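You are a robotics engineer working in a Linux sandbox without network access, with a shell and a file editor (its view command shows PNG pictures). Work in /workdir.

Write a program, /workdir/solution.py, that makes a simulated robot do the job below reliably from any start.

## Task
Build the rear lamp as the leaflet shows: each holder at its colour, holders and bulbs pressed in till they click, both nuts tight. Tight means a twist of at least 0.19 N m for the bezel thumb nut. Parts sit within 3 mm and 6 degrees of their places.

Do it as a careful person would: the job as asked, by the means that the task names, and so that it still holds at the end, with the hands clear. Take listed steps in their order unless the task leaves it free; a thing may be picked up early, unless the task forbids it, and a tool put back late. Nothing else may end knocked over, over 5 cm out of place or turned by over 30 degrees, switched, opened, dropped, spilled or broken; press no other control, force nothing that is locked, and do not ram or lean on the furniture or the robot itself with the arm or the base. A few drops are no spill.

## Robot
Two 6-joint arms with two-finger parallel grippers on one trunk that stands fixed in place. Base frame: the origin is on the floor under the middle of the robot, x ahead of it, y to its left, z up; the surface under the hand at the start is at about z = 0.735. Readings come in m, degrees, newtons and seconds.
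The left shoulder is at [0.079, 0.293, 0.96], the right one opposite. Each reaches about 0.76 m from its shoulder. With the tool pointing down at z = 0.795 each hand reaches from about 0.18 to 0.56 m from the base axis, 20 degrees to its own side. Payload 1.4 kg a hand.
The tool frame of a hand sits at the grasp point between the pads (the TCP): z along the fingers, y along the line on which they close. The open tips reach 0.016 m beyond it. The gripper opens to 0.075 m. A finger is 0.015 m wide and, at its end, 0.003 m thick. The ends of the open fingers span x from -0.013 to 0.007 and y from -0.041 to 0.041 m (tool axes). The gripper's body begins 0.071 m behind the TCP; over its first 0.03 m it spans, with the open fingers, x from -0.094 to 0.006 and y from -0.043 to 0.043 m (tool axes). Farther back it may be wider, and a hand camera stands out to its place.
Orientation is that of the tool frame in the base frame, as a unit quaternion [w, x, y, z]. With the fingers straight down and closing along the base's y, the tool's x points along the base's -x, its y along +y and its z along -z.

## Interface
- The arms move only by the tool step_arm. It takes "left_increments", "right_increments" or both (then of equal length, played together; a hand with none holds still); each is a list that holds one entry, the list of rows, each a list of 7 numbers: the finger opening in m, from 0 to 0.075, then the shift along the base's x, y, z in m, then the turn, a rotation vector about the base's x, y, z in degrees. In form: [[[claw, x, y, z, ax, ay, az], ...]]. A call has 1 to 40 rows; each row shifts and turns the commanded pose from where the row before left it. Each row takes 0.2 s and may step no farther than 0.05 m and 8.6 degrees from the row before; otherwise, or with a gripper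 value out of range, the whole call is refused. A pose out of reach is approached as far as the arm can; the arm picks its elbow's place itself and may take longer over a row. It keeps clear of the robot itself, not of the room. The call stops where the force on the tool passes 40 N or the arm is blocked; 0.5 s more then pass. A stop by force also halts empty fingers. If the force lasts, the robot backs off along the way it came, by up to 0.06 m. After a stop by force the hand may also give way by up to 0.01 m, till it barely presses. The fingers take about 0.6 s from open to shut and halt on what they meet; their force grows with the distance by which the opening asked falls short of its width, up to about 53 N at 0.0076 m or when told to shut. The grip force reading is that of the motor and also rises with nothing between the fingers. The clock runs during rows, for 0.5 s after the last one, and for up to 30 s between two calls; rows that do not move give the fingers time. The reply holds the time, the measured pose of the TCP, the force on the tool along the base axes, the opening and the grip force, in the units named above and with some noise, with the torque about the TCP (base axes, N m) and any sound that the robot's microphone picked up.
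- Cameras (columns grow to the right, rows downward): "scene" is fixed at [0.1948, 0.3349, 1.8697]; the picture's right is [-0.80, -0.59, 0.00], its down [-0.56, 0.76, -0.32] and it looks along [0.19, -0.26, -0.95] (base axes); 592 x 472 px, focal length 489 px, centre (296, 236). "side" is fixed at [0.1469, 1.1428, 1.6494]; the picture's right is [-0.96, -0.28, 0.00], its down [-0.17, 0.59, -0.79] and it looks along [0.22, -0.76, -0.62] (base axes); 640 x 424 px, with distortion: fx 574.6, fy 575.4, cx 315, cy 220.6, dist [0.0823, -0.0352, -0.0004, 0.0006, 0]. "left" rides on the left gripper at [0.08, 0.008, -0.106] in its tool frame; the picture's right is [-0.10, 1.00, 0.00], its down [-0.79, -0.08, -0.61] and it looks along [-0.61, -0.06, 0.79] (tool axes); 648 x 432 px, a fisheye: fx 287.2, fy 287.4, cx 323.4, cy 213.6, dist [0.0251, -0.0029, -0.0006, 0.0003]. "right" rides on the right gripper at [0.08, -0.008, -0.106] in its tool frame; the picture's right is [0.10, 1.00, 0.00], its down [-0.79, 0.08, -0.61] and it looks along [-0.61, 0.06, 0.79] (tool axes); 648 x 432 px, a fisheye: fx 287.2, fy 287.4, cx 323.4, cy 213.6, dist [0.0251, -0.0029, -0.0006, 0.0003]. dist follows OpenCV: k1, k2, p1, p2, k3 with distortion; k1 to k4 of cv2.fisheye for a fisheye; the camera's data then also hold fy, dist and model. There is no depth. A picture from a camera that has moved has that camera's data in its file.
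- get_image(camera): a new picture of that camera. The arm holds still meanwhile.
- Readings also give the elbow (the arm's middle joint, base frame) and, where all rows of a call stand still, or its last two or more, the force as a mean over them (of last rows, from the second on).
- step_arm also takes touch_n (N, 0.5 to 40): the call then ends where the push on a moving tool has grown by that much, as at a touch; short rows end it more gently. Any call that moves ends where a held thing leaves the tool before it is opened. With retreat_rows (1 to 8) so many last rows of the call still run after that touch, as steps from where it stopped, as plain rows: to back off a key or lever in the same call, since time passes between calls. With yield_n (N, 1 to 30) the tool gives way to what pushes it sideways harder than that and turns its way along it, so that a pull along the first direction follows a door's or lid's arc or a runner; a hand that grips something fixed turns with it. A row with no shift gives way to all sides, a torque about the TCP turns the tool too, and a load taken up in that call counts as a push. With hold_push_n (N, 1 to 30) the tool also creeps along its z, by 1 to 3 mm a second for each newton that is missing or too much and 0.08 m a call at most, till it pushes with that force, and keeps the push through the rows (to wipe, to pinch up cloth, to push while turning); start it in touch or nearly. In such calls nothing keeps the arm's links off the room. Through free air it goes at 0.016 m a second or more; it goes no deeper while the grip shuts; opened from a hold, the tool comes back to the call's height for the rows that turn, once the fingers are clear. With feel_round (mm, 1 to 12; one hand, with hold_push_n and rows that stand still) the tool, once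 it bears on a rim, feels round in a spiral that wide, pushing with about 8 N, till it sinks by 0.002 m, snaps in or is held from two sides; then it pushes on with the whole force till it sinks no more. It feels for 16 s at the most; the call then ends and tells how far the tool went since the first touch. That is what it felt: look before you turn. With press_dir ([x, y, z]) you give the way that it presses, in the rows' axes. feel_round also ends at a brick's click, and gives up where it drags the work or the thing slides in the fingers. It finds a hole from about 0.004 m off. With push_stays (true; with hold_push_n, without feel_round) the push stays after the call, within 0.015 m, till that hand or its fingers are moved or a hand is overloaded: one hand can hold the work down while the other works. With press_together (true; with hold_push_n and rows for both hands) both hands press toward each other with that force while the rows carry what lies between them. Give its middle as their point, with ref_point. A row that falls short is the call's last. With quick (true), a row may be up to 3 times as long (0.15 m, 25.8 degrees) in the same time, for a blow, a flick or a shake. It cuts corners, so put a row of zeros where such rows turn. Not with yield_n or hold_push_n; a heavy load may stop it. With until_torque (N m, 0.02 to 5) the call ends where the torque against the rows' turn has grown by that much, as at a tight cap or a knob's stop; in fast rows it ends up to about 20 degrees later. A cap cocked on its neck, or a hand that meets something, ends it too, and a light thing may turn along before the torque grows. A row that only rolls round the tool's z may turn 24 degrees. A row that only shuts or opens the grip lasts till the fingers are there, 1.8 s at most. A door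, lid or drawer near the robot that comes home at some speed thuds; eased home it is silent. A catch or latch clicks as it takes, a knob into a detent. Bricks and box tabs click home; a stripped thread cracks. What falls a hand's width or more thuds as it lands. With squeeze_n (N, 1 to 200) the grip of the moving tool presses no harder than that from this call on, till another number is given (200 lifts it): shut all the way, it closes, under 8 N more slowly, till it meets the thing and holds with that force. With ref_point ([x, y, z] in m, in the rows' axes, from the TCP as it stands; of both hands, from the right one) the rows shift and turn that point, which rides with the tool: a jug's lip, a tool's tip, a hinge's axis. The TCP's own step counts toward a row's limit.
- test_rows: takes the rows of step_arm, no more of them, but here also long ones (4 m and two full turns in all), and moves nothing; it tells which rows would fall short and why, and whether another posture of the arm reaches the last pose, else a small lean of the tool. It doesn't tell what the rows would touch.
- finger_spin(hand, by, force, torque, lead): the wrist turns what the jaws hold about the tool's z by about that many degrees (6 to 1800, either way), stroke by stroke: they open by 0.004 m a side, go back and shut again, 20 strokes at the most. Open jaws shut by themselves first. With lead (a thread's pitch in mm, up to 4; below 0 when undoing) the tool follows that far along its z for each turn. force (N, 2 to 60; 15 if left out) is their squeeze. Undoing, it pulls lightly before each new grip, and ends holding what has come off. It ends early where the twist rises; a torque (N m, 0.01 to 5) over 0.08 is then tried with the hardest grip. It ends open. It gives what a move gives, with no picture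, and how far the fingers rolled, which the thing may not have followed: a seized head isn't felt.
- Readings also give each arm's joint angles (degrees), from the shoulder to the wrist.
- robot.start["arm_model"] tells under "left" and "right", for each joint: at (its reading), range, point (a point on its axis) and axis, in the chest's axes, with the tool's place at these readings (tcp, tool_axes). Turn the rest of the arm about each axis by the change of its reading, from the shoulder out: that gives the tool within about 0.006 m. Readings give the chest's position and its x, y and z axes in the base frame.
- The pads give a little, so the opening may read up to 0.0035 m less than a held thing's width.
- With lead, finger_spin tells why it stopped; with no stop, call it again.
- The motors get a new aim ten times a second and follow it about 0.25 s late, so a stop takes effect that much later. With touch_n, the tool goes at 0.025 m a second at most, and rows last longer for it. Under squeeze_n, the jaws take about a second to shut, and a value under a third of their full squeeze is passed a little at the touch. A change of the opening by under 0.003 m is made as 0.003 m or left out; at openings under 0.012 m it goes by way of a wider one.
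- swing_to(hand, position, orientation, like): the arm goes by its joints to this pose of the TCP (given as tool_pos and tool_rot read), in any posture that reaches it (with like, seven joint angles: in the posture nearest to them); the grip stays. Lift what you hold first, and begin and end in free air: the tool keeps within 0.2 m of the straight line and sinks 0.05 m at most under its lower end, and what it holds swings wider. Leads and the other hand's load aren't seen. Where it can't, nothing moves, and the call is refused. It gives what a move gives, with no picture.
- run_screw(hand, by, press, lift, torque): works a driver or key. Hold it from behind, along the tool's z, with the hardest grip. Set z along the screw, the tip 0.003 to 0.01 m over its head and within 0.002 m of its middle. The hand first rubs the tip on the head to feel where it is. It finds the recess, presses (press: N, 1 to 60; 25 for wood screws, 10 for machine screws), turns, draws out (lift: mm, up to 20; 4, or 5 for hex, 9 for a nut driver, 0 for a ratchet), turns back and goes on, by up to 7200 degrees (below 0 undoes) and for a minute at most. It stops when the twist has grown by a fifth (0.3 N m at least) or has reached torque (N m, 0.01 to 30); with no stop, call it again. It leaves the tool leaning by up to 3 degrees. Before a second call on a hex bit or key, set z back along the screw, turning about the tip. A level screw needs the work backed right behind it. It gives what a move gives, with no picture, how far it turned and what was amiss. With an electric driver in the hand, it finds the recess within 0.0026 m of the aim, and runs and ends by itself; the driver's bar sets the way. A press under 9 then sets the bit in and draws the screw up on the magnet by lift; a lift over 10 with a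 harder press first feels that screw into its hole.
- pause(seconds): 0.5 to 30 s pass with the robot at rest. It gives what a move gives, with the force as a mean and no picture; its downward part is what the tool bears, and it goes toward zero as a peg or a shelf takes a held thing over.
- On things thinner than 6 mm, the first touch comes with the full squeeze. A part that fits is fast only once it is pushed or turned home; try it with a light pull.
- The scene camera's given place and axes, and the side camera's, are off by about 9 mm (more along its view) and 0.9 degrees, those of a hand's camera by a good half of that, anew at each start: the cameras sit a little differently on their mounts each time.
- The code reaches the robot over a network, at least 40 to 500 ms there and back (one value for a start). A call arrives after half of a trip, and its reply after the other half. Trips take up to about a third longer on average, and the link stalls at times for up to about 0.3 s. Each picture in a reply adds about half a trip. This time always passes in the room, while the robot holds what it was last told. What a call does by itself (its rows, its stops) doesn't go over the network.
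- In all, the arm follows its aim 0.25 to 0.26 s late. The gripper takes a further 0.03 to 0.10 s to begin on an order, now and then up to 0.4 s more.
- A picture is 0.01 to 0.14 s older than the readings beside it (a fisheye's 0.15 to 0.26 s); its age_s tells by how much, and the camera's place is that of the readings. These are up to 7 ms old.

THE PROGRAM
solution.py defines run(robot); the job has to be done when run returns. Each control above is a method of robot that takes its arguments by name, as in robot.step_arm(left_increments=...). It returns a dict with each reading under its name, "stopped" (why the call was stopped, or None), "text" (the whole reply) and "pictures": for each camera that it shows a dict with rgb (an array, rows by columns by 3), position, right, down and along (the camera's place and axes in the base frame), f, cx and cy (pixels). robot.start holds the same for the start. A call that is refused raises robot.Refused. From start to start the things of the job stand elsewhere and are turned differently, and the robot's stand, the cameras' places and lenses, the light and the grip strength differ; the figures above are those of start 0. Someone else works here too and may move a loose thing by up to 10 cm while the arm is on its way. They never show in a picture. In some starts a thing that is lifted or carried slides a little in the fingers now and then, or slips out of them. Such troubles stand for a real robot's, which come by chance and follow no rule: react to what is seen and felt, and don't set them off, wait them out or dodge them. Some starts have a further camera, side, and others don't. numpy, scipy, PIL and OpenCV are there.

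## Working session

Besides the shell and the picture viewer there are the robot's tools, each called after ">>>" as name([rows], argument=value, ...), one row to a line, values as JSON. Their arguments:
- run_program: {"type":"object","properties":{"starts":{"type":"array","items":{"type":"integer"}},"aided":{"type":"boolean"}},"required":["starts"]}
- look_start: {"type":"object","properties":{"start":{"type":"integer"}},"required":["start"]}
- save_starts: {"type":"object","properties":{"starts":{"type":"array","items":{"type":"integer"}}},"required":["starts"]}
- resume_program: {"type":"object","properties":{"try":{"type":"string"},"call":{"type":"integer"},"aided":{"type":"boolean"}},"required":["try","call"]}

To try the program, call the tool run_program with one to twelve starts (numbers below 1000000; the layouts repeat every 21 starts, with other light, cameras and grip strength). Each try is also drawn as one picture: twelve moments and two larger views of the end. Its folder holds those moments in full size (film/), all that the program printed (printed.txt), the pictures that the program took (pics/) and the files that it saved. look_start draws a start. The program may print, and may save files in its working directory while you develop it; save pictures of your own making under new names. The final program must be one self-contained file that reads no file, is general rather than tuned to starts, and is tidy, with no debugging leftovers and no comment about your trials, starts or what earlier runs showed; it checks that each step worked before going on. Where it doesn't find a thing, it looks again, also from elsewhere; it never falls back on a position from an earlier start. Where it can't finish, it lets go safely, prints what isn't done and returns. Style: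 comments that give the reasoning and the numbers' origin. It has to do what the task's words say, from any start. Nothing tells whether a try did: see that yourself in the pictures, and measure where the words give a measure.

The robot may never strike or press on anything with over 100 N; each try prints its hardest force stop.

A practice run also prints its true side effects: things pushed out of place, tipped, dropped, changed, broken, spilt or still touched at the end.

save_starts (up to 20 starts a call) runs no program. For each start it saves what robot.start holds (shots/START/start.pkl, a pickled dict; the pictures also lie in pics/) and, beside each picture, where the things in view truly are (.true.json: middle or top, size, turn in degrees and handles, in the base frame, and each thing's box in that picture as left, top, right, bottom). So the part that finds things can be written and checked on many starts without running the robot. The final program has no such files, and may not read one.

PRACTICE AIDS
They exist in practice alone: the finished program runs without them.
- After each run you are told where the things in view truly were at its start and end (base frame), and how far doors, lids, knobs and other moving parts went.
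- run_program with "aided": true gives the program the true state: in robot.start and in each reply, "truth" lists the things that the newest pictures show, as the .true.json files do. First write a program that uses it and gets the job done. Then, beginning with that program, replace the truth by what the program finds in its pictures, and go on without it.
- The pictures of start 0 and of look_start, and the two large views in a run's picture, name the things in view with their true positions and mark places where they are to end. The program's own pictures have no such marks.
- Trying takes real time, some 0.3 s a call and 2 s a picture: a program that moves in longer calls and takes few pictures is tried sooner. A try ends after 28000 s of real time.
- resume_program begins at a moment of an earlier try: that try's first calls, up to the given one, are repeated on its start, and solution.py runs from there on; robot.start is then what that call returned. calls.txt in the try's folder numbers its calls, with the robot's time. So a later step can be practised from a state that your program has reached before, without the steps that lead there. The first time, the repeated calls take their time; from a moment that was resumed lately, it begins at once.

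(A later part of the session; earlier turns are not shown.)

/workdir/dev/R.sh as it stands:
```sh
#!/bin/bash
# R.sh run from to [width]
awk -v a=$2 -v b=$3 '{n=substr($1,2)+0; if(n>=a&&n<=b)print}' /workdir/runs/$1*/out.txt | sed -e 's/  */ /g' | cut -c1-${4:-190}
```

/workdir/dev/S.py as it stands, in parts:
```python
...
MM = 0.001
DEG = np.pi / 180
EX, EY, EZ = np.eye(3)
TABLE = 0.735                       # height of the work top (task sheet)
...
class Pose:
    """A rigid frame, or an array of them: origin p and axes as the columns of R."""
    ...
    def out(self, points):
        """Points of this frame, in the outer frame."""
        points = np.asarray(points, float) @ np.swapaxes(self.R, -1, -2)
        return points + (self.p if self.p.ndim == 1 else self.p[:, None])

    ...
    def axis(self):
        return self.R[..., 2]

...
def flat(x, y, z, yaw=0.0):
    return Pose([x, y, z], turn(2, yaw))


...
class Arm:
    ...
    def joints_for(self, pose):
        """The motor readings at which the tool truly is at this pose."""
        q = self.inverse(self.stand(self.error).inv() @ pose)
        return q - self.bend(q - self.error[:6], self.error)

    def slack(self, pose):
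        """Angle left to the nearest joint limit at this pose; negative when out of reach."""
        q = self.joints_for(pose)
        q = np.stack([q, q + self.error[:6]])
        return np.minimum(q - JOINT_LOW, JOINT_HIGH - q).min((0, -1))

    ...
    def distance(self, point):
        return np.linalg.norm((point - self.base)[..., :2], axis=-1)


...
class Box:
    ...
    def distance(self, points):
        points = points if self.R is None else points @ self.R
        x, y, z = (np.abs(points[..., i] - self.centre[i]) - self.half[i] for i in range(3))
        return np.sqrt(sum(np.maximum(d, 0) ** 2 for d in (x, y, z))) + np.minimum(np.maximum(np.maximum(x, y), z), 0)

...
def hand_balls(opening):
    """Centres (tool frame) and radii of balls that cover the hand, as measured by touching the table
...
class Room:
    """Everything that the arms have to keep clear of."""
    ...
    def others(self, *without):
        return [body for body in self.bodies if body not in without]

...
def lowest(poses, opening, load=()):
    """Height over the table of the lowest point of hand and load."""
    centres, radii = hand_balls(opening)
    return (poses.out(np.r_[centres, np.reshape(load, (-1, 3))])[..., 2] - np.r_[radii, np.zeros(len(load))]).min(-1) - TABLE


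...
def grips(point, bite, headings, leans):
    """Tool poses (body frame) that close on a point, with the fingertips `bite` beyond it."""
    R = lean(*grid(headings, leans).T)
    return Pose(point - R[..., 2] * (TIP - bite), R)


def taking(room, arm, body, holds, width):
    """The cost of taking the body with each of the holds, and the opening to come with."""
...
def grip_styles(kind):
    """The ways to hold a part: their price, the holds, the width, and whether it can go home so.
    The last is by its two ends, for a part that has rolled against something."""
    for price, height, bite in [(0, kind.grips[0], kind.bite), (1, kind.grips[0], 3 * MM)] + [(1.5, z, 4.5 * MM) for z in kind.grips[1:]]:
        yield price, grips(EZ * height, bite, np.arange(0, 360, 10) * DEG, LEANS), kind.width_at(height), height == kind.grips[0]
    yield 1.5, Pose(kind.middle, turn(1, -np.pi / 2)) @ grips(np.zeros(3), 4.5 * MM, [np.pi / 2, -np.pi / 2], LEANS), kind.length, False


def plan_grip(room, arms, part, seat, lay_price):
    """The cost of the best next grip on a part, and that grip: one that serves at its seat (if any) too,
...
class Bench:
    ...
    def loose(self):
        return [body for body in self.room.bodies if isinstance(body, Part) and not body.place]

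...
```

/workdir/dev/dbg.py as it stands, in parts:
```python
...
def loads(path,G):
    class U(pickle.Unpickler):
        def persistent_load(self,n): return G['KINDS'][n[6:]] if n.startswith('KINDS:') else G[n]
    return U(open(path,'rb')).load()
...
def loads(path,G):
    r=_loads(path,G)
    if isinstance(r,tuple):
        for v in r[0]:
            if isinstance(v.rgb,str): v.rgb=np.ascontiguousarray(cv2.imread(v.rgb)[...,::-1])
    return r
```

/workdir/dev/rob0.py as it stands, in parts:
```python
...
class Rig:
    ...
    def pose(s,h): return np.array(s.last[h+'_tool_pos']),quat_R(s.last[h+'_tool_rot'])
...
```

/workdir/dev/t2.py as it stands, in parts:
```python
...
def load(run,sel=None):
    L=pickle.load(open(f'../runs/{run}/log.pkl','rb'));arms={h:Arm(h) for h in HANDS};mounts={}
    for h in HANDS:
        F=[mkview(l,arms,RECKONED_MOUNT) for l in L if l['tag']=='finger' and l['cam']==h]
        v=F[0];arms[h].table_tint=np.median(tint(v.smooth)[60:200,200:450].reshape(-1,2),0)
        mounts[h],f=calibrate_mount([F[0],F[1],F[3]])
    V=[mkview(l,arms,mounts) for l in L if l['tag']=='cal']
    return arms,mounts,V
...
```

```bash
cd /workdir && dev/R.sh 034_start220 396 405 330; dev/R.sh 034_start220 535 700 190; grep -E "^\[(40[0-3]|55[0-8])\]" runs/034_start220/joints.txt | sed -e 's/  */ /g'; grep -h "out of reach" runs/034*/out.txt | cut -c1-400; grep -l "out of reach" runs/034*/out.txt
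```

```text
[396] push 10.01 15 -> [-1.67 0.34 1.3 0.16 0.26 -0.37] [ 0.11 -0.76 14.25] 
[397] >> step_arm right hand out of reach, approached as far as the arm can: row 4 (row 4: the arm would meet the robot's body; short by 0.004 m and 1.0 degrees) / heard: snap
[397] push 10.01 20 -> [-2.69 -0.11 -2.69 0.17 0.26 -0.37] [ 1.5 0.2 16.2] out of reach
[398] push 7.32 0 -> [ 0.74 -0.57 0.01 0.08 -0.13 -0.14] [ 1.28 0.92 15.45] 
[401] MOVED rear lamp housing [0.291, -0.016, 0.771] tilt 0 yaw -88.00
[401] MOVED orange bulb holder [0.287, 0.086, 0.76] tilt 0 yaw 79.00
[401] MOVED red bulb holder [0.29, 0.018, 0.76] tilt 0 yaw -150.00
[401] MOVED blue bulb holder [0.292, -0.05, 0.76] tilt 1 yaw 105.00
[402] checkpoint 3 ('holder', 'white') t=824.1 real=1127 cpu=104 rss=361
[403] >> step_arm right hand out of reach, approached as far as the arm can: row 2 (row 2: the arm would meet the robot's body; short by 0.006 m and 1.0 degrees)
[403] TROUBLE a move was stopped (out of reach)
[403] at run:1422 < go:1441 < travel:1870 < look_round:1928 < search:1969 < find:1982 < put_in:2323 < work:2591
[535] sight q [-42.23 27.91 108.89 44.82 -1.25 4.64] 0.81 299 drift [-0.3 -0.36 -0.85 -0.05 -0.07 -0.05] moved in tool [-0.16 1.76 -0.58 0.04 0.02 -0.26]
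[535] SEAT ('cup', 'grey') -102 1 [-0.47 -0.56 -0.69 -0.39 1.42 -0.03] 0.82
[536] MOVED reflector cup [0.287, 0.085, 0.768] tilt 0 yaw 39.00
[537] checkpoint 5 ('cup', 'grey') t=1078.1 real=1414 cpu=115 rss=361
[545] found grey cup [432.66 491.93 752.13] tilt 13.30 merit 0.80 [ 0.13 -0.23 -0.79]
[545] grip grey cup left cost 0.09 tilt 13.30 width 50.40 opening 61.40
[547] lowered 42 [ 2.18 0.15 4.85 0.24 -0.69 -0.11] lag [-4.31 1.43 -4.53 -0.28 0.14 -0.08]
[548] sight q [ 27.66 38.6 91.37 38.12 -7.16 -22.65] 0.79 153 drift [ 1. -1.1 0.39 0.1 -0.03 -0.09] moved in tool [-0.17 0.77 0.23 0.28 -1.52 -0.14]
[549] lowered 22 [-1.84 0.37 -1.29 -0.09 0.36 -0. ] lag [-2.48 1.05 -3.27 -0.19 -0.21 -0.08]
[550] sight q [ 28.43 40.78 94.4 32.96 -8.05 -23.13] 0.76 154 drift [ 1.01 -1.08 0.13 0.08 -0.05 -0.07] moved in tool [-0.2 0.07 -0.5 -0.37 0.04 -0.01]
[552] hover 1 [ 0.08 0.16 -0.12]
[554] lowered 0 [-1.35 0.21 -0.24 0.1 0.34 0.13] lag [-1.69 -0.46 -3.83 0.06 -0.04 0.03]
[556] shut 49.90 of 50.40 24.20 [-1.64 0.11 -0.52 0.22 0.35 0.15]
[557] >> step_arm stopped in row 9 (left hand): the held thing left the tool; the commanded pose is now the measured one
[557] TROUBLE a move was stopped (stopped in row 9 (left hand): the held thing left the tool; the commanded pose is now the measured one)
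[557] at run:1422 < line:1455 < rise:2119 < pick_up:2161 < take:2305 < put_in:2326 < work:2591
[573] plate 6 0.92 [287.5 -15.55 735. ] -88.30 [0.66 0.79 0.24 0.04 0.08 0.08]
[573] SEAT ('cup', 'grey') -102 6 [-0.16 -0.27 -0.35 -0.06 0. -0.01] 0.86
[600] found grey cup [508.7 471.02 756.89] tilt 0.14 merit 0.90 [ 0.5 -0.07 -0.24]
[600] found grey cup [430.96 490.31 752.62] tilt 12.60 merit 0.87 [-77.23 19.21 -4.51]
[600] checkpoint 5 ('cup', 'grey') t=1217.7 real=1548 cpu=122 rss=361
[608] found grey cup [430.73 490.35 751.96] tilt 12.45 merit 0.80 [-0.23 0.04 -0.66]
[608] grip grey cup left cost 0.51 tilt 12.45 width 50.40 opening 61.40
[610] lowered 42 [-0.68 -0.91 -2.26 -0.4 0.17 -0.03] lag [ 0.25 1.48 -1.65 0.16 0.02 -0.08]
[611] sight q [32.32 40.85 89.8 39.56 -7.35 14.9 ] 0.65 153 drift [ 0.61 0.09 0.19 0.02 -0.09 -0.02] moved in tool [-0.16 -0.16 0.06 0.88 -1.13 -0.12]
[612] lowered 22 [ 0.83 1.44 1.45 0.4 -0.31 -0.21] lag [-0.6 0.03 -3.08 -0.25 0.34 0.14]
[613] sight q [32.32 41.47 93.03 33.7 -7.65 14.88] 0.76 153 drift [ 0.61 0.25 -0.08 0.04 -0.12 -0.03] moved in tool [-0.11 -0.35 -0.46 -0.08 -0.01 -0. ]
[618] hover 0 [ 0.14 -0.36 -0.81]
[620] lowered 0 [-2.37 -1.89 -2.79 -0.41 0.75 -0.02] lag [ 1.41 1.33 -0.58 0.28 -0.17 -0.12]
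[622] shut 49.90 of 50.40 24.30 [-1.18 -0.82 -2.4 -0.3 0.43 0.15]
[624] in hand 0.80 [ 0.39 0.23 -0.7 -1.03 0.16 -0.01] TRUE d [ 3.5 -0.9 0.7] tilt 12 mine 12.2
[624] purpose home
[626] lowered 0 [ 0.98 -0.92 1.42 -0.1 0.15 0.19] lag [-0. 2.26 -2.68 0.31 -0.35 -0.65]
[627] in hand 0.84 [ 0.43 -0. -0.79 -0.43 0.29 -0. ] TRUE d [ 1.7 -0.7 0.6] tilt 1 mine 0.8
[627] sight q [-50.06 37.71 92.88 50.64 -2.79 -2.42] 0.99 169 drift [-0.26 0.22 -0.15 -0.03 -0.01 -0.02] moved in tool [-1.23 0.66 -0.23 0.02 0.05 -0.22]
[628] lowered 0 [ 0.18 0.13 0.35 -0.11 -0.28 -0.44] lag [-0.2 2.13 -2.97 0.44 -0.06 -0.21]
[629] in hand 0.86 [ 0.49 0.03 -0.86 -0.47 0.35 -0. ] TRUE d [ 2.5 -0.1 0.5] tilt 1 mine 0.2
[629] sight q [-50.43 38.4 94.21 48.28 -1.91 -2.47] 0.95 162 drift [ 0.25 0.38 -0.1 -0.02 0.03 0.03] moved in tool [-0.59 -1.16 -0.1 -0.08 -0.11 0.17]
[634] hover 0 [-0.06 -0.69 -0.53]
[635] push 38.00 0 -> [ 0.33 -0.21 1.21 -0.12 0.05 -0. ] [-0.02 0.68 -0.23] 
[636] push 33.00 2.50 -> [ 0.48 0.37 -2.64 -0.22 -0.15 0. ] [ 0.09 -0.23 0.41] 
[637] push 26.00 2.50 -> [ 0.2 0.48 -2.35 -0.17 -0.05 0. ] [-0.22 0.08 0.36] 
[638] push 20.00 2.50 -> [ 0.38 0.61 0.08 -0.22 -0.15 0.16] [-0.36 -0.03 1.24] 
[639] push 20.08 0 -> [ 0.1 0.2 0.4 0. 0. -0. ] [ 1.13 -1.04 -0.5 ] 
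[642] sight q [-50.35 37.4 93.6 50.18 -2.16 -2.17] 0.99 179 drift [-0.18 -0.15 -0.51 0.02 0.07 -0.04] moved in tool [ 0.33 1.77 -0.64 -0.11 -0.02 -0.28]
[642] SEAT ('cup', 'grey') -34 1 [-0.55 0.69 -0.65 1.52 1.83 0.03] 0.72
[643] MOVED reflector cup [0.289, 0.018, 0.768] tilt 0 yaw 147.00
[644] checkpoint 6 ('cup', 'grey') t=1295.4 real=1639 cpu=125 rss=361
[652] found grey cup [508.66 470.97 756.97] tilt 0.10 merit 0.89 [-0.04 -0.05 0.09]
[652] grip grey cup left cost 0.00 tilt 0.10 width 50.40 opening 61.40
[654] lowered 42 [ 0.76 -0.75 1.82 -0.12 0.05 -0.12] lag [-2.63 0.9 -3.74 -0.31 0.37 -0.18]
[655] sight q [25.59 65.47 41.95 73.34 -0.96 57.99] 0.79 154 drift [-0.37 -0.94 0.27 -0.06 0.08 -0.09] moved in tool [-1.03 -0.28 0.29 1.59 0.28 -0.09]
[656] lowered 22 [-3.21 -2.08 -5.9 -0.3 0.75 0.03] lag [ 0.61 2.98 2.2 0. -0.39 -0.22]
[657] sight q [26.18 64.65 50.05 65.78 -2. 57.54] 0.72 154 drift [-0.36 -0.84 -0.3 -0.07 0.03 -0.08] moved in tool [ 0.04 -0.08 -0.42 -0.11 -0.11 -0.1 ]
[662] hover 0 [-0.82 -0.26 -2.86]
[664] lowered 0 [-0.18 0.72 0.25 0.02 -0.06 0.23] lag [-1.72 0.4 -4.08 -0.11 0.41 -0.19]
[666] shut 49.90 of 50.40 24.20 [-1.82 0.55 -3.05 -0.12 0.11 0.06]
[668] in hand 0.83 [ 0.1 0.22 -0.1 -0.98 -0.09 -0. ] TRUE d [ 2. -0.8 -0.2] tilt 1 mine 0.5
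[668] purpose home
[670] lowered 0 [ 0.08 -0.06 2.05 -0.11 0.12 0.13] lag [-0.81 0.77 0.18 -0.27 -0.5 -0.4 ]
[671] in hand 0.88 [ 0.16 0.22 -0.24 -0.99 -0.66 -0.01] TRUE d [ 2.8 -0.7 -0.3] tilt 0 mine 0.6
[671] sight q [-55.28 49.98 70.72 60.25 -2.87 2.93] 0.93 173 drift [ 0.14 0.14 -0.63 -0.03 0.02 0.02] moved in tool [-0.42 -0.45 -0.49 -0.04 -0.03 0.14]
[672] lowered 0 [ 0.43 0.16 4.23 -0.73 -0.63 0.13] lag [-1.34 0.66 -3.96 0.47 0.14 -0.53]
[673] in hand 0.90 [ 0.23 0.26 -0.34 -1.09 -0.88 -0.01] TRUE d [ 2.6 -0.2 0.2] tilt 0 mine 1.1
[673] sight q [-55.43 50.32 71.62 58.72 -2.56 2.89] 0.95 168 drift [ 0.05 0.03 -0.43 -0.06 -0.01 0. ] moved in tool [-0.08 -0.04 0.09 -0.02 -0.06 -0.04]
[678] hover 0 [ 0.72 -1.05 0.7 ]
[679] push 38.00 0 -> [-0.63 -0.16 0.81 -0.08 0.01 -0.02] [ 0.93 -1.33 0. ] 
[680] push 33.00 2.50 -> [-0.27 0.4 -4.04 -0.33 -0.24 0.14] [ 0.48 -0.81 -0.01] 
[681] push 26.00 2.50 -> [-0.12 -0.08 -3.83 -0.48 -0.29 0.14] [-0.06 -0.18 0.73] 
[682] push 20.00 2.50 -> [ 0.13 0.03 -0.22 -0.64 -0.34 0.14] [0.18 0. 2.09] 
[683] push 19.78 0 -> [-0.14 0.16 0.53 -0.1 -0.2 0. ] [ 1.54 -1.4 0.13] 
[686] sight q [-55.36 49.52 72.06 59.88 -2.8 2.86] 0.97 185 drift [-0.16 -0.2 -0.65 -0.02 0.05 -0.02] moved in tool [-0.11 1.39 -0.25 -0.2 -0.09 -0.16]
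[686] SEAT ('cup', 'grey') 34 1 [-0.57 0.23 0.14 -0.51 -0.26 -0.01] 0.75
[687] MOVED reflector cup [0.291, -0.05, 0.768] tilt 0 yaw 129.00
[688] checkpoint 7 ('cup', 'grey') t=1366.5 real=1745 cpu=127 rss=361
[696] found grey cup [757.21 315.05 747.88] tilt 0.13 merit 0.78 [ 0.45 1.29 -0.09]
[696] TROUBLE the fingers cannot get at the grey cup
[696] at take:2304 < put_in:2326 < work:2591
[400] r raw [ 55.1 26.6 0. 118.7 35.3 84.8 -96.5] inv [ 55.1 26.6 118.7 35.4 5.3 96.5] aim [ 55.2 23.5 115.7 38.5 0.9 95.6] lag [18.6 5.6 30. -0.1 -5.2 -0.9] F [ 2. 2. -2.]
[402] r raw [ 55.1 22.9 0. 116.7 46.2 84.2 -95.9] inv [ 55.1 22.9 116.8 46.2 5.9 95.9] aim [ 55.1 20. 112.7 45. 0.9 95.6] lag [33.7 23.3 33.2 3.8 -8.7 -0.1] F [ 1. 1. -0.]
[403] r raw [ 55.3 25. 0. 118.9 48. 80.5 -96.1] inv [ 55.3 25.1 118.8 48. 9.5 96.1] aim [ 55.3 25.1 118.8 48. 9.5 96.1] lag [0. 0. 0. 0. 0. 0.] F [-1. -1. 1.]
[551] l raw [-28.3 41.3 0. 95. 31.3 82. -23.1] inv [ 28.3 41.2 95.1 31.2 -8.1 -23.1] aim [ 28.6 41.5 95.9 30.1 -8.1 -23.2] lag [-2.5 0.6 -5.2 -0. 0. 0. ] F [-1. 0. 0.]
[552] l raw [-28.3 41.8 0. 95.2 30.7 82. -23.1] inv [ 28.3 41.8 95.1 30.8 -8.1 -23.1] aim [ 28.4 41.9 96. 29.8 -7.8 -23. ] lag [-2.6 0.4 -4.1 0.3 0.2 0.3] F [1. 0. 1.]
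[553] l raw [-28.2 42.6 0. 95.5 29.3 82.4 -22.8] inv [ 28.2 42.6 95.5 29.3 -7.7 -22.7] aim [ 28.2 42.7 96.4 28.5 -7.4 -22.7] lag [-3. -0.2 -4.1 0.2 0.3 0.2] F [-0. 0. 0.]
[554] l raw [-28.2 43.1 0. 95.7 29. 82.5 -22.7] inv [ 28.2 43.1 95.7 29. -7.5 -22.8] aim [ 28.2 43.2 96.5 28. -7.4 -22.8] lag [-1.7 -0.5 -3.8 0.1 -0. 0. ] F [ 0. 1. -0.]
[555] l raw [-28.1 43.1 0. 95.8 29. 82.7 -22.7] inv [ 28.1 43.1 95.9 28.9 -7.3 -22.7] aim [ 28.2 43.2 96.5 28. -7.4 -22.8] lag [-1.4 -0.4 -3.5 -0.1 -0.1 0. ] F [-0. 0. 1.]
[556] l raw [-28.1 43.1 0. 95.8 29. 82.7 -22.7] inv [ 28.1 43.1 95.9 28.9 -7.3 -22.7] aim [ 28.2 43.2 96.5 28. -7.4 -22.8] lag [-1.4 -0.4 -3.5 -0.1 -0.1 0. ] F [0. 0. 2.]
[557] l raw [-27.8 38.5 0. 93.7 36.2 82.7 -22.5] inv [ 27.8 38.5 93.7 36.2 -7.2 -22.6] aim [ 27.8 38.5 93.7 36.2 -7.2 -22.6] lag [0. 0. 0. 0. 0. 0.] F [ 1. 2. -0.]
[397]    >> step_arm right hand out of reach, approached as far as the arm can: row 4 (row 4: the arm would meet the robot's body; short by 0.004 m and 1.0 degrees) / heard: snap
[397]    push 10.01 20 -> [-2.69 -0.11 -2.69  0.17  0.26 -0.37] [ 1.5  0.2 16.2] out of reach
[403]    >> step_arm right hand out of reach, approached as far as the arm can: row 2 (row 2: the arm would meet the robot's body; short by 0.006 m and 1.0 degrees)
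[403] TROUBLE a move was stopped (out of reach)
runs/034_start220/out.txt
```

```bash
cd /workdir && sed -n 150,244p src/p1_arm.py
```

```text
class Arm:
    """Kinematics of one arm, and the map between what its motors read and where it truly is."""

    # Unknowns of the calibration: six joint zeros, shift and tilt of the shoulder, and the sag
    # of joints 2 to 5 (rad per N m of gravity torque).
    ERROR_MEAN = np.r_[0, 0.5, np.zeros(8), -1.0, 0.05, 0.04, 0.25, 0.27] * DEG
    ERROR_SD = np.r_[np.array([1, 1, 1, 3, 3, 2]) * DEG, [8 * MM] * 3, [0.7 * DEG] * 2,
                     np.array([0.04, 0.04, 0.2, 0.15]) * DEG]
    PLAY = np.array([0, 0, 0, 0.12, 0.12, 0]) * DEG     # gear play, taken up by the hand's weight

    def __init__(self, hand):
        self.hand = hand
        self.base = np.array([0.06, 0.3 * SIDE[hand], 0.96])
        self.error = self.ERROR_MEAN.copy()
        self.table_tint = np.zeros(2)           # the table's colour to this arm's camera

    def chain(self, q):
        """Tool pose, and a point and the direction of each joint axis."""
        q = np.asarray(q, float)
        R1 = turn(2, q[..., 0])
        R2 = R1 @ turn(1, q[..., 1])
        R3 = R2 @ turn(1, q[..., 2] - np.pi / 2)
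        R4 = R3 @ turn(1, q[..., 3] - np.pi / 2)
        R5 = R4 @ turn(0, q[..., 4])
        R = R5 @ turn(2, q[..., 5]) @ DOWN
        shoulder = self.base + R1[..., 0] * SHOULDER_OUT
        elbow = shoulder + R2[..., 2] * UPPER
        wrist = elbow + R3[..., 0] * FORE + R3[..., 2] * FORE_SET
        cross = wrist - R4[..., 2] * WRIST
        tcp = cross + R[..., 0] * CRANK + R[..., 2] * HAND
        points = np.stack([self.base + 0 * tcp, shoulder, elbow, wrist, cross, cross], -2)
        axes = np.stack([R1[..., 2], R1[..., 1], R1[..., 1], R1[..., 1], R4[..., 0], R5[..., 2]], -2)
        return Pose(tcp, R), points, axes

    def forward(self, q):
        return self.chain(q)[0]

    def inverse(self, pose):
        """Joint angles for a tool pose. The last two axes cross in the arm's upright plane,
        which gives the first joint; the rest is a plane two-link problem."""
        w = pose.p - pose.R[..., 0] * CRANK - pose.R[..., 2] * HAND - self.base
        yaw = np.arctan2(w[..., 1], w[..., 0])
        M = turn(2, -yaw) @ pose.R @ DOWN
        pitch = np.arctan2(M[..., 0, 2], M[..., 2, 2])
        r = np.hypot(w[..., 0], w[..., 1]) - SHOULDER_OUT + WRIST * np.sin(pitch)
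        z = w[..., 2] + WRIST * np.cos(pitch)
        bend = np.arccos(np.clip((r * r + z * z - UPPER ** 2 - FORE_LENGTH ** 2) / (2 * UPPER * FORE_LENGTH), -1, 0.999))
        lift = np.arctan2(r, z) - np.arctan2(FORE_LENGTH * np.sin(bend), UPPER + FORE_LENGTH * np.cos(bend))
        elbow = bend + FORE_BEND
        return np.stack([yaw, lift, elbow, pitch + np.pi - lift - elbow,
                         -np.arcsin(np.clip(M[..., 1, 2], -1, 1)), np.arctan2(M[..., 1, 0], M[..., 1, 1])], -1)

    def gravity(self, q):
        """Rough gravity torques (N m); only their shape matters, the calibration scales them."""
        tool, points, axes = self.chain(q)
        middles = [(points[..., j, :] + points[..., j + 1, :]) / 2 for j in (1, 2, 3)]
        middles += [points[..., 4, :] + tool.axis * 0.02, points[..., 4, :] + tool.axis * 0.09 + tool.R[..., 0] * 0.01]
        torque = np.zeros(np.shape(q))
        for link, (middle, kg) in enumerate(zip(middles, (1.2, 0.9, 0.45, 0.4, 0.55)), 1):
            moment = np.cross(middle[..., None, :] - points, -9.81 * kg * EZ)
            torque[..., :link + 1] += np.sum(moment * axes, -1)[..., :link + 1]
        return torque

    def bend(self, q, error):
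        torque = self.gravity(q)
        return error[:6] + np.r_[0, error[11:15], 0] * torque + self.PLAY * np.tanh(torque / 0.05)

    def stand(self, error):
        R = expm(np.r_[error[9:11], 0])
        return Pose(self.base + error[6:9] - R @ self.base, R)

    def true_pose(self, q, error=None):
        """Where the tool is when the motors read q."""
        error = self.error if error is None else error
        return self.stand(error) @ self.forward(q + self.bend(q, error))

    def joints_for(self, pose):
        """The motor readings at which the tool truly is at this pose."""
        q = self.inverse(self.stand(self.error).inv() @ pose)
        return q - self.bend(q - self.error[:6], self.error)

    def slack(self, pose):
        """Angle left to the nearest joint limit at this pose; negative when out of reach."""
        q = self.joints_for(pose)
        q = np.stack([q, q + self.error[:6]])
        return np.minimum(q - JOINT_LOW, JOINT_HIGH - q).min((0, -1))

    def bearing(self, point):
        return np.arctan2(point[..., 1] - self.base[1], point[..., 0] - self.base[0])

    def distance(self, point):
        return np.linalg.norm((point - self.base)[..., :2], axis=-1)
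```

```bash
cd /workdir && sed -n 128,150p src/p1_arm.py; cat > dev/a3.py <<'E'
import S,dbg,sys,pickle
from S import *
st=pickle.load(open('/workdir/shots/0/start.pkl','rb')) if __import__('os').path.exists('/workdir/shots/0/start.pkl') else None
if st:
    for j in st['arm_model']['left']['joints'] if 'joints' in st['arm_model']['left'] else st['arm_model']['left']: print(j)
job=dbg.loads('/workdir/runs/034_start220/ck/688.pkl',vars(S))
room=job.room;arms=list(job.arms.values());arm=arms[0]
print(arm.error[:6]/DEG,arm.error[6:9]/MM)
part=[p for p in job.loose() if p.sort[0]=='cup'][0];print(part.middle,arm.distance(part.middle))
for price,holds,width,final in grip_styles(part.kind):
    P=part.pose@holds;sl=arm.slack(P)/DEG;tilt=np.arccos(-P.axis[:,2])/DEG;low=lowest(P,width+.011)
    ok=(low>-1e-3)&(tilt<90)
    k=np.argsort(-np.where(ok,sl,-99))[:3]
    print(price,[(round(sl[i],1),round(tilt[i]),round(low[i]*1000,1),(arm.joints_for(P[i])/DEG).round()) for i in k])
E
cd dev; python3 a3.py
```

```text
def span(half, step):
    n = int(round(half / step))
    return np.arange(-n, n + 1) * step


# ----------------------------------------------------------------------------------------------
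# Arm: link lengths and ranges are those of robot.start["arm_model"], turned back to a square
# posture. Both arms use the same signs here: yaw, three pitches, side swing, roll.
# ----------------------------------------------------------------------------------------------

SHOULDER_OUT, UPPER, FORE, FORE_SET, WRIST, HAND, CRANK = 0.02, 0.264, 0.245, 0.06, 0.074, 0.1663, 0.044
FORE_LENGTH, FORE_BEND = np.hypot(FORE, FORE_SET), np.arctan2(FORE_SET, FORE)
JOINT_LOW = np.array([-148, -88, 32, -85, -85, -118]) * DEG    # a straighter elbow no longer follows its command
JOINT_HIGH = np.array([148, 118, 175, 85, 85, 118]) * DEG
DOWN = np.diag([-1.0, 1.0, -1.0])


def lean(heading, tilt):
    """Tool axes with a level closing line. The camera faces `heading`; a positive tilt swings
    the fingers that way and the camera down."""
    return turn(2, heading) @ turn(1, -np.asarray(tilt, float)) @ DOWN


at
range
point
axis
slides
tcp
tool_axes
[-0.48 -0.22  0.11 -0.59  1.19 -5.28] [-4.14 -3.64 -1.81]
[0.76 0.31 0.75] 0.6968954785389887
0 [(np.float64(6.8), 55, np.float64(-1.0), array([ 2., 81., 39.,  5., -3.,  4.])), (np.float64(3.1), 55, np.float64(-1.0), array([  4.,  83.,  35.,   8., -12.,  -3.])), (np.float64(-12.0), 55, np.float64(-0.9), array([  6.,  90.,  20.,  18., -22., -10.]))]
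1 [(np.float64(10.4), 55, np.float64(1.6), array([ 2., 79., 42.,  4., -3.,  4.])), (np.float64(8.7), 55, np.float64(1.6), array([ 0., 80., 41.,  5.,  7., 11.])), (np.float64(7.2), 55, np.float64(1.6), array([  4.,  81.,  39.,   6., -13.,  -3.]))]
1.5 [(np.float64(-15.9), 35, np.float64(1.9), array([ -6.,  91.,  16., 101.,  22., -33.])), (np.float64(-15.9), 25, np.float64(2.4), array([  2.,  89.,  16., 100.,  -1.,   4.])), (np.float64(-15.9), 30, np.float64(2.2), array([  8.,  90.,  16., 100., -17.,  35.]))]
1.5 [(np.float64(-68.2), 90, np.float64(-46.2), array([ -1., 102.,  16., 153.,  -3., -85.])), (np.float64(-68.3), 90, np.float64(-46.2), array([ -0., 102.,  16., 153.,  -7., -85.])), (np.float64(-68.3), 90, np.float64(-46.2), array([  1., 102.,  16., 153., -11., -85.]))]
```

View /workdir/runs/034_start220/film.png

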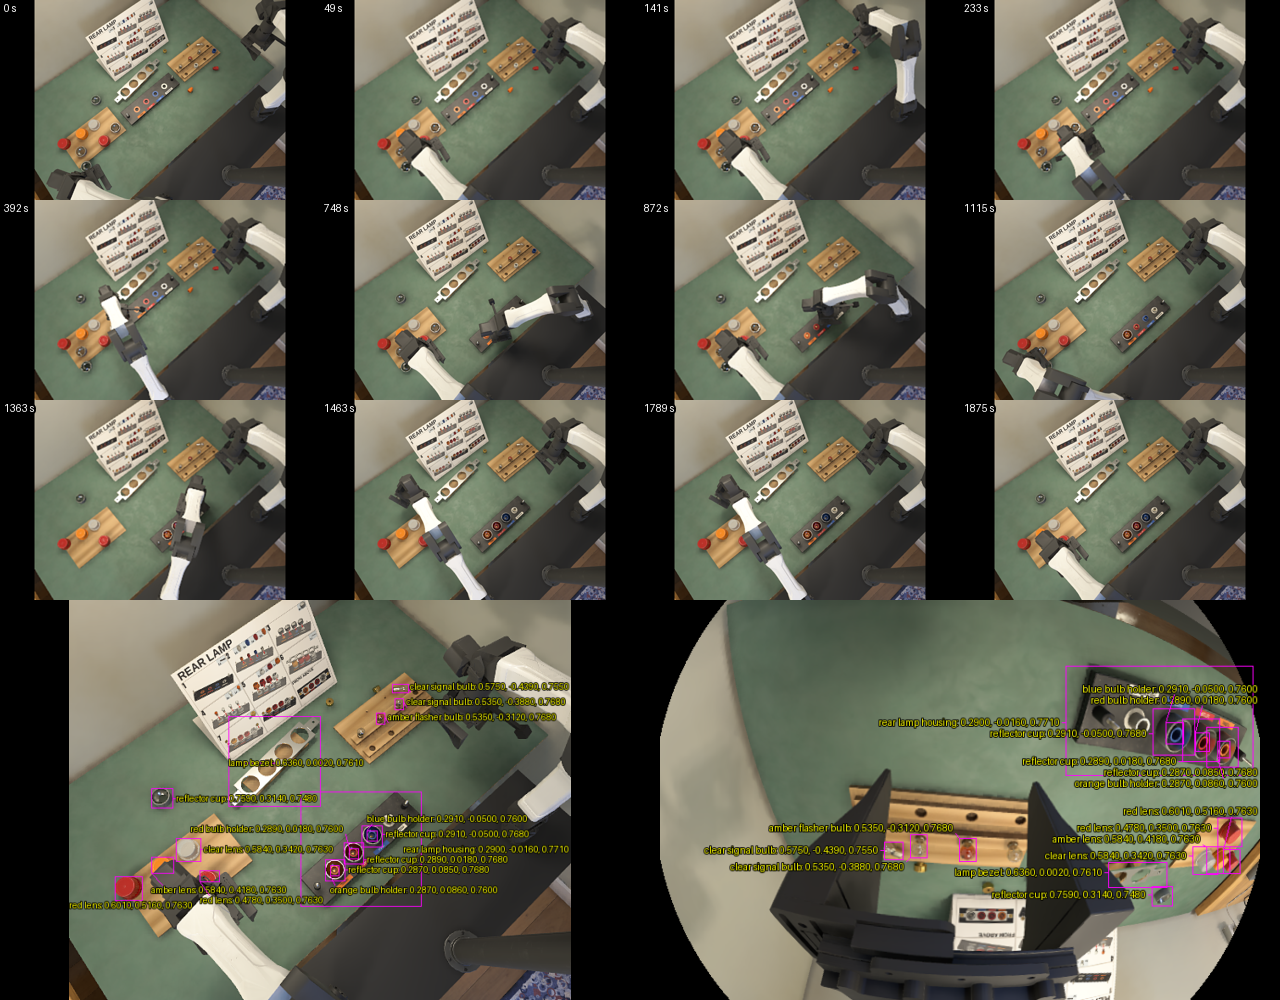

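```bash
cd /workdir && cat > dev/a3.py <<'E'
import S,dbg,sys,pickle
from S import *
S.log=print
job=dbg.loads('/workdir/runs/034_start220/ck/688.pkl',vars(S))
room=job.room;arms=list(job.arms.values());arm=arms[0]
part=[p for p in job.loose() if p.sort[0]=='cup'][0]
seat=job.housing.pose@flat(.102,0,part.kind.seat)
print([(str(b),b.middle,round(np.linalg.norm(b.middle-part.middle),3)) for b in job.loose()])
for r in (0.22,0.35):
    near = [body for body in room.others(part) if isinstance(body, Part) and not body.place and np.linalg.norm(body.middle - part.middle) < r]
    R=Room(room.others(*near), room.ends, room.shunned)
    print(r,plan_grip(R, arms, part, seat, 7))
for price,holds,width,final in list(grip_styles(part.kind))[:2]:
    P=part.pose@holds;sl=arm.slack(P)/DEG;tilt=np.arccos(-P.axis[:,2])/DEG;low=lowest(P,width+.011)
    k=np.nonzero((low>-5e-3)&(sl>-12)&(tilt<80))[0]
    c,o=taking(R,arm,part,holds,width)
    for i in k:
        C,rad=hand_balls(width+.011);pts=P[i].out(C)
        print(price,round(sl[i],1),round(tilt[i]),round(low[i]*1000,1),(arm.joints_for(P[i])/DEG).round(),c[i],[([n for n,v in vars(S).items() if v is b.shape][0],round(1000*(b.distance(pts)-rad).min(),1)) for b in R.bodies if (b.distance(pts)-rad).min()<0.005])
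E
cd dev; python3 a3.py
```

```text
[('red lens', array([0.6 , 0.52, 0.76]), np.float64(0.257)), ('red lens', array([0.47, 0.35, 0.76]), np.float64(0.285)), ('clear lens', array([0.58, 0.34, 0.76]), np.float64(0.178)), ('amber lens', array([0.58, 0.42, 0.76]), np.float64(0.205)), ('grey cup', array([0.76, 0.31, 0.75]), np.float64(0.0)), ('brass nut', array([ 0.68, -0.25,  0.74]), np.float64(0.564)), ('brass nut', array([ 0.62, -0.39,  0.75]), np.float64(0.714)), ('clear bulb', array([ 0.53, -0.39,  0.77]), np.float64(0.736)), ('clear bulb', array([ 0.57, -0.44,  0.75]), np.float64(0.775)), ('amber bulb', array([ 0.53, -0.31,  0.77]), np.float64(0.664)), ('clear bulb', array([ 0.53, -0.23,  0.77]), np.float64(0.593))]
0.22 (inf, None)
0.35 (inf, None)
0 0.7 55 -0.9 [  5.  84.  33.  10. -15.  -5.] inf [('BOARD', np.float64(-9.9))]
0 6.3 55 -1.0 [ 3. 81. 38.  6. -6.  2.] inf [('BOARD', np.float64(-9.9))]
0 6.0 55 -1.0 [ 1. 81. 38.  6.  4.  9.] inf [('BOARD', np.float64(-10.0))]
0 -0.3 55 -1.0 [-1. 84. 32. 10. 14. 16.] inf [('BOARD', np.float64(-10.0))]
1 5.0 55 1.6 [  5.  82.  37.   8. -15.  -5.] inf [('BOARD', np.float64(-7.3))]
1 10.0 55 1.6 [ 3. 79. 42.  4. -6.  2.] inf [('BOARD', np.float64(-7.4))]
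1 9.7 55 1.6 [ 1. 79. 42.  4.  4.  9.] inf [('BOARD', np.float64(-7.4))]
1 4.2 55 1.6 [-1. 82. 36.  8. 14. 16.] inf [('BOARD', np.float64(-7.4))]
```

```bash
cd /workdir && cat > dev/a4.py <<'E'
import S,dbg,sys,pickle
from S import *
job=dbg.loads('/workdir/runs/034_start220/ck/688.pkl',vars(S))
arm=job.arms['left']
def reach(z,bite,floor,leans,width):
    best=(0,0)
    for L in leans:
        d=np.arange(0.55,0.76,0.002)
        h=grips(EZ*z*MM,bite*MM,[0],[L*DEG])[0]
        P=Pose(np.c_[arm.base[0]+d,d*0+arm.base[1],d*0+TABLE]+h.p,np.tile(h.R,(len(d),1,1)))
        ok=(arm.slack(P)>0)&(lowest(P,width)>floor*MM)
        if ok.any(): best=max(best,(round(d[ok].max(),3),L))
    return best
for name,z,b,w in (('cup',17,3,.06),('cup',22,4.5,.06),('cup',22,1,.06),('cup',21,-2,.06),('lens',26,3,.06),('lens',33,1,.06),('nut',11.5,3,.035),('nut',14,0,.035),('bulb',12,3,.035),('bulb',12,0,.035)):
    print(name,z,b,[reach(z,b,f,L,w) for f in (0,9) for L in (np.arange(30,66,5),np.arange(30,66,1))])
E
cd dev; python3 a4.py | sed -e 's/np.float64//g; s/np.int64//g'
```

```text
cup 17 3 [((0.706), (55)), ((0.706), (55)), ((0.69), (50)), ((0.696), (52))]
cup 22 4.5 [((0.704), (55)), ((0.71), (57)), ((0.688), (50)), ((0.698), (53))]
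cup 22 1 [((0.708), (55)), ((0.714), (57)), ((0.692), (50)), ((0.704), (54))]
cup 21 -2 [((0.71), (55)), ((0.718), (58)), ((0.694), (50)), ((0.706), (54))]
lens 26 3 [((0.706), (55)), ((0.718), (59)), ((0.706), (55)), ((0.706), (55))]
lens 33 1 [((0.722), (60)), ((0.728), (62)), ((0.708), (55)), ((0.716), (58))]
nut 11.5 3 [((0.69), (50)), ((0.7), (53)), (0, 0), (0, 0)]
nut 14 0 [((0.708), (55)), ((0.708), (55)), ((0.674), (45)), ((0.684), (48))]
bulb 12 3 [((0.69), (50)), ((0.7), (53)), (0, 0), (0, 0)]
bulb 12 0 [((0.692), (50)), ((0.704), (54)), (0, 0), (0, 0)]
```

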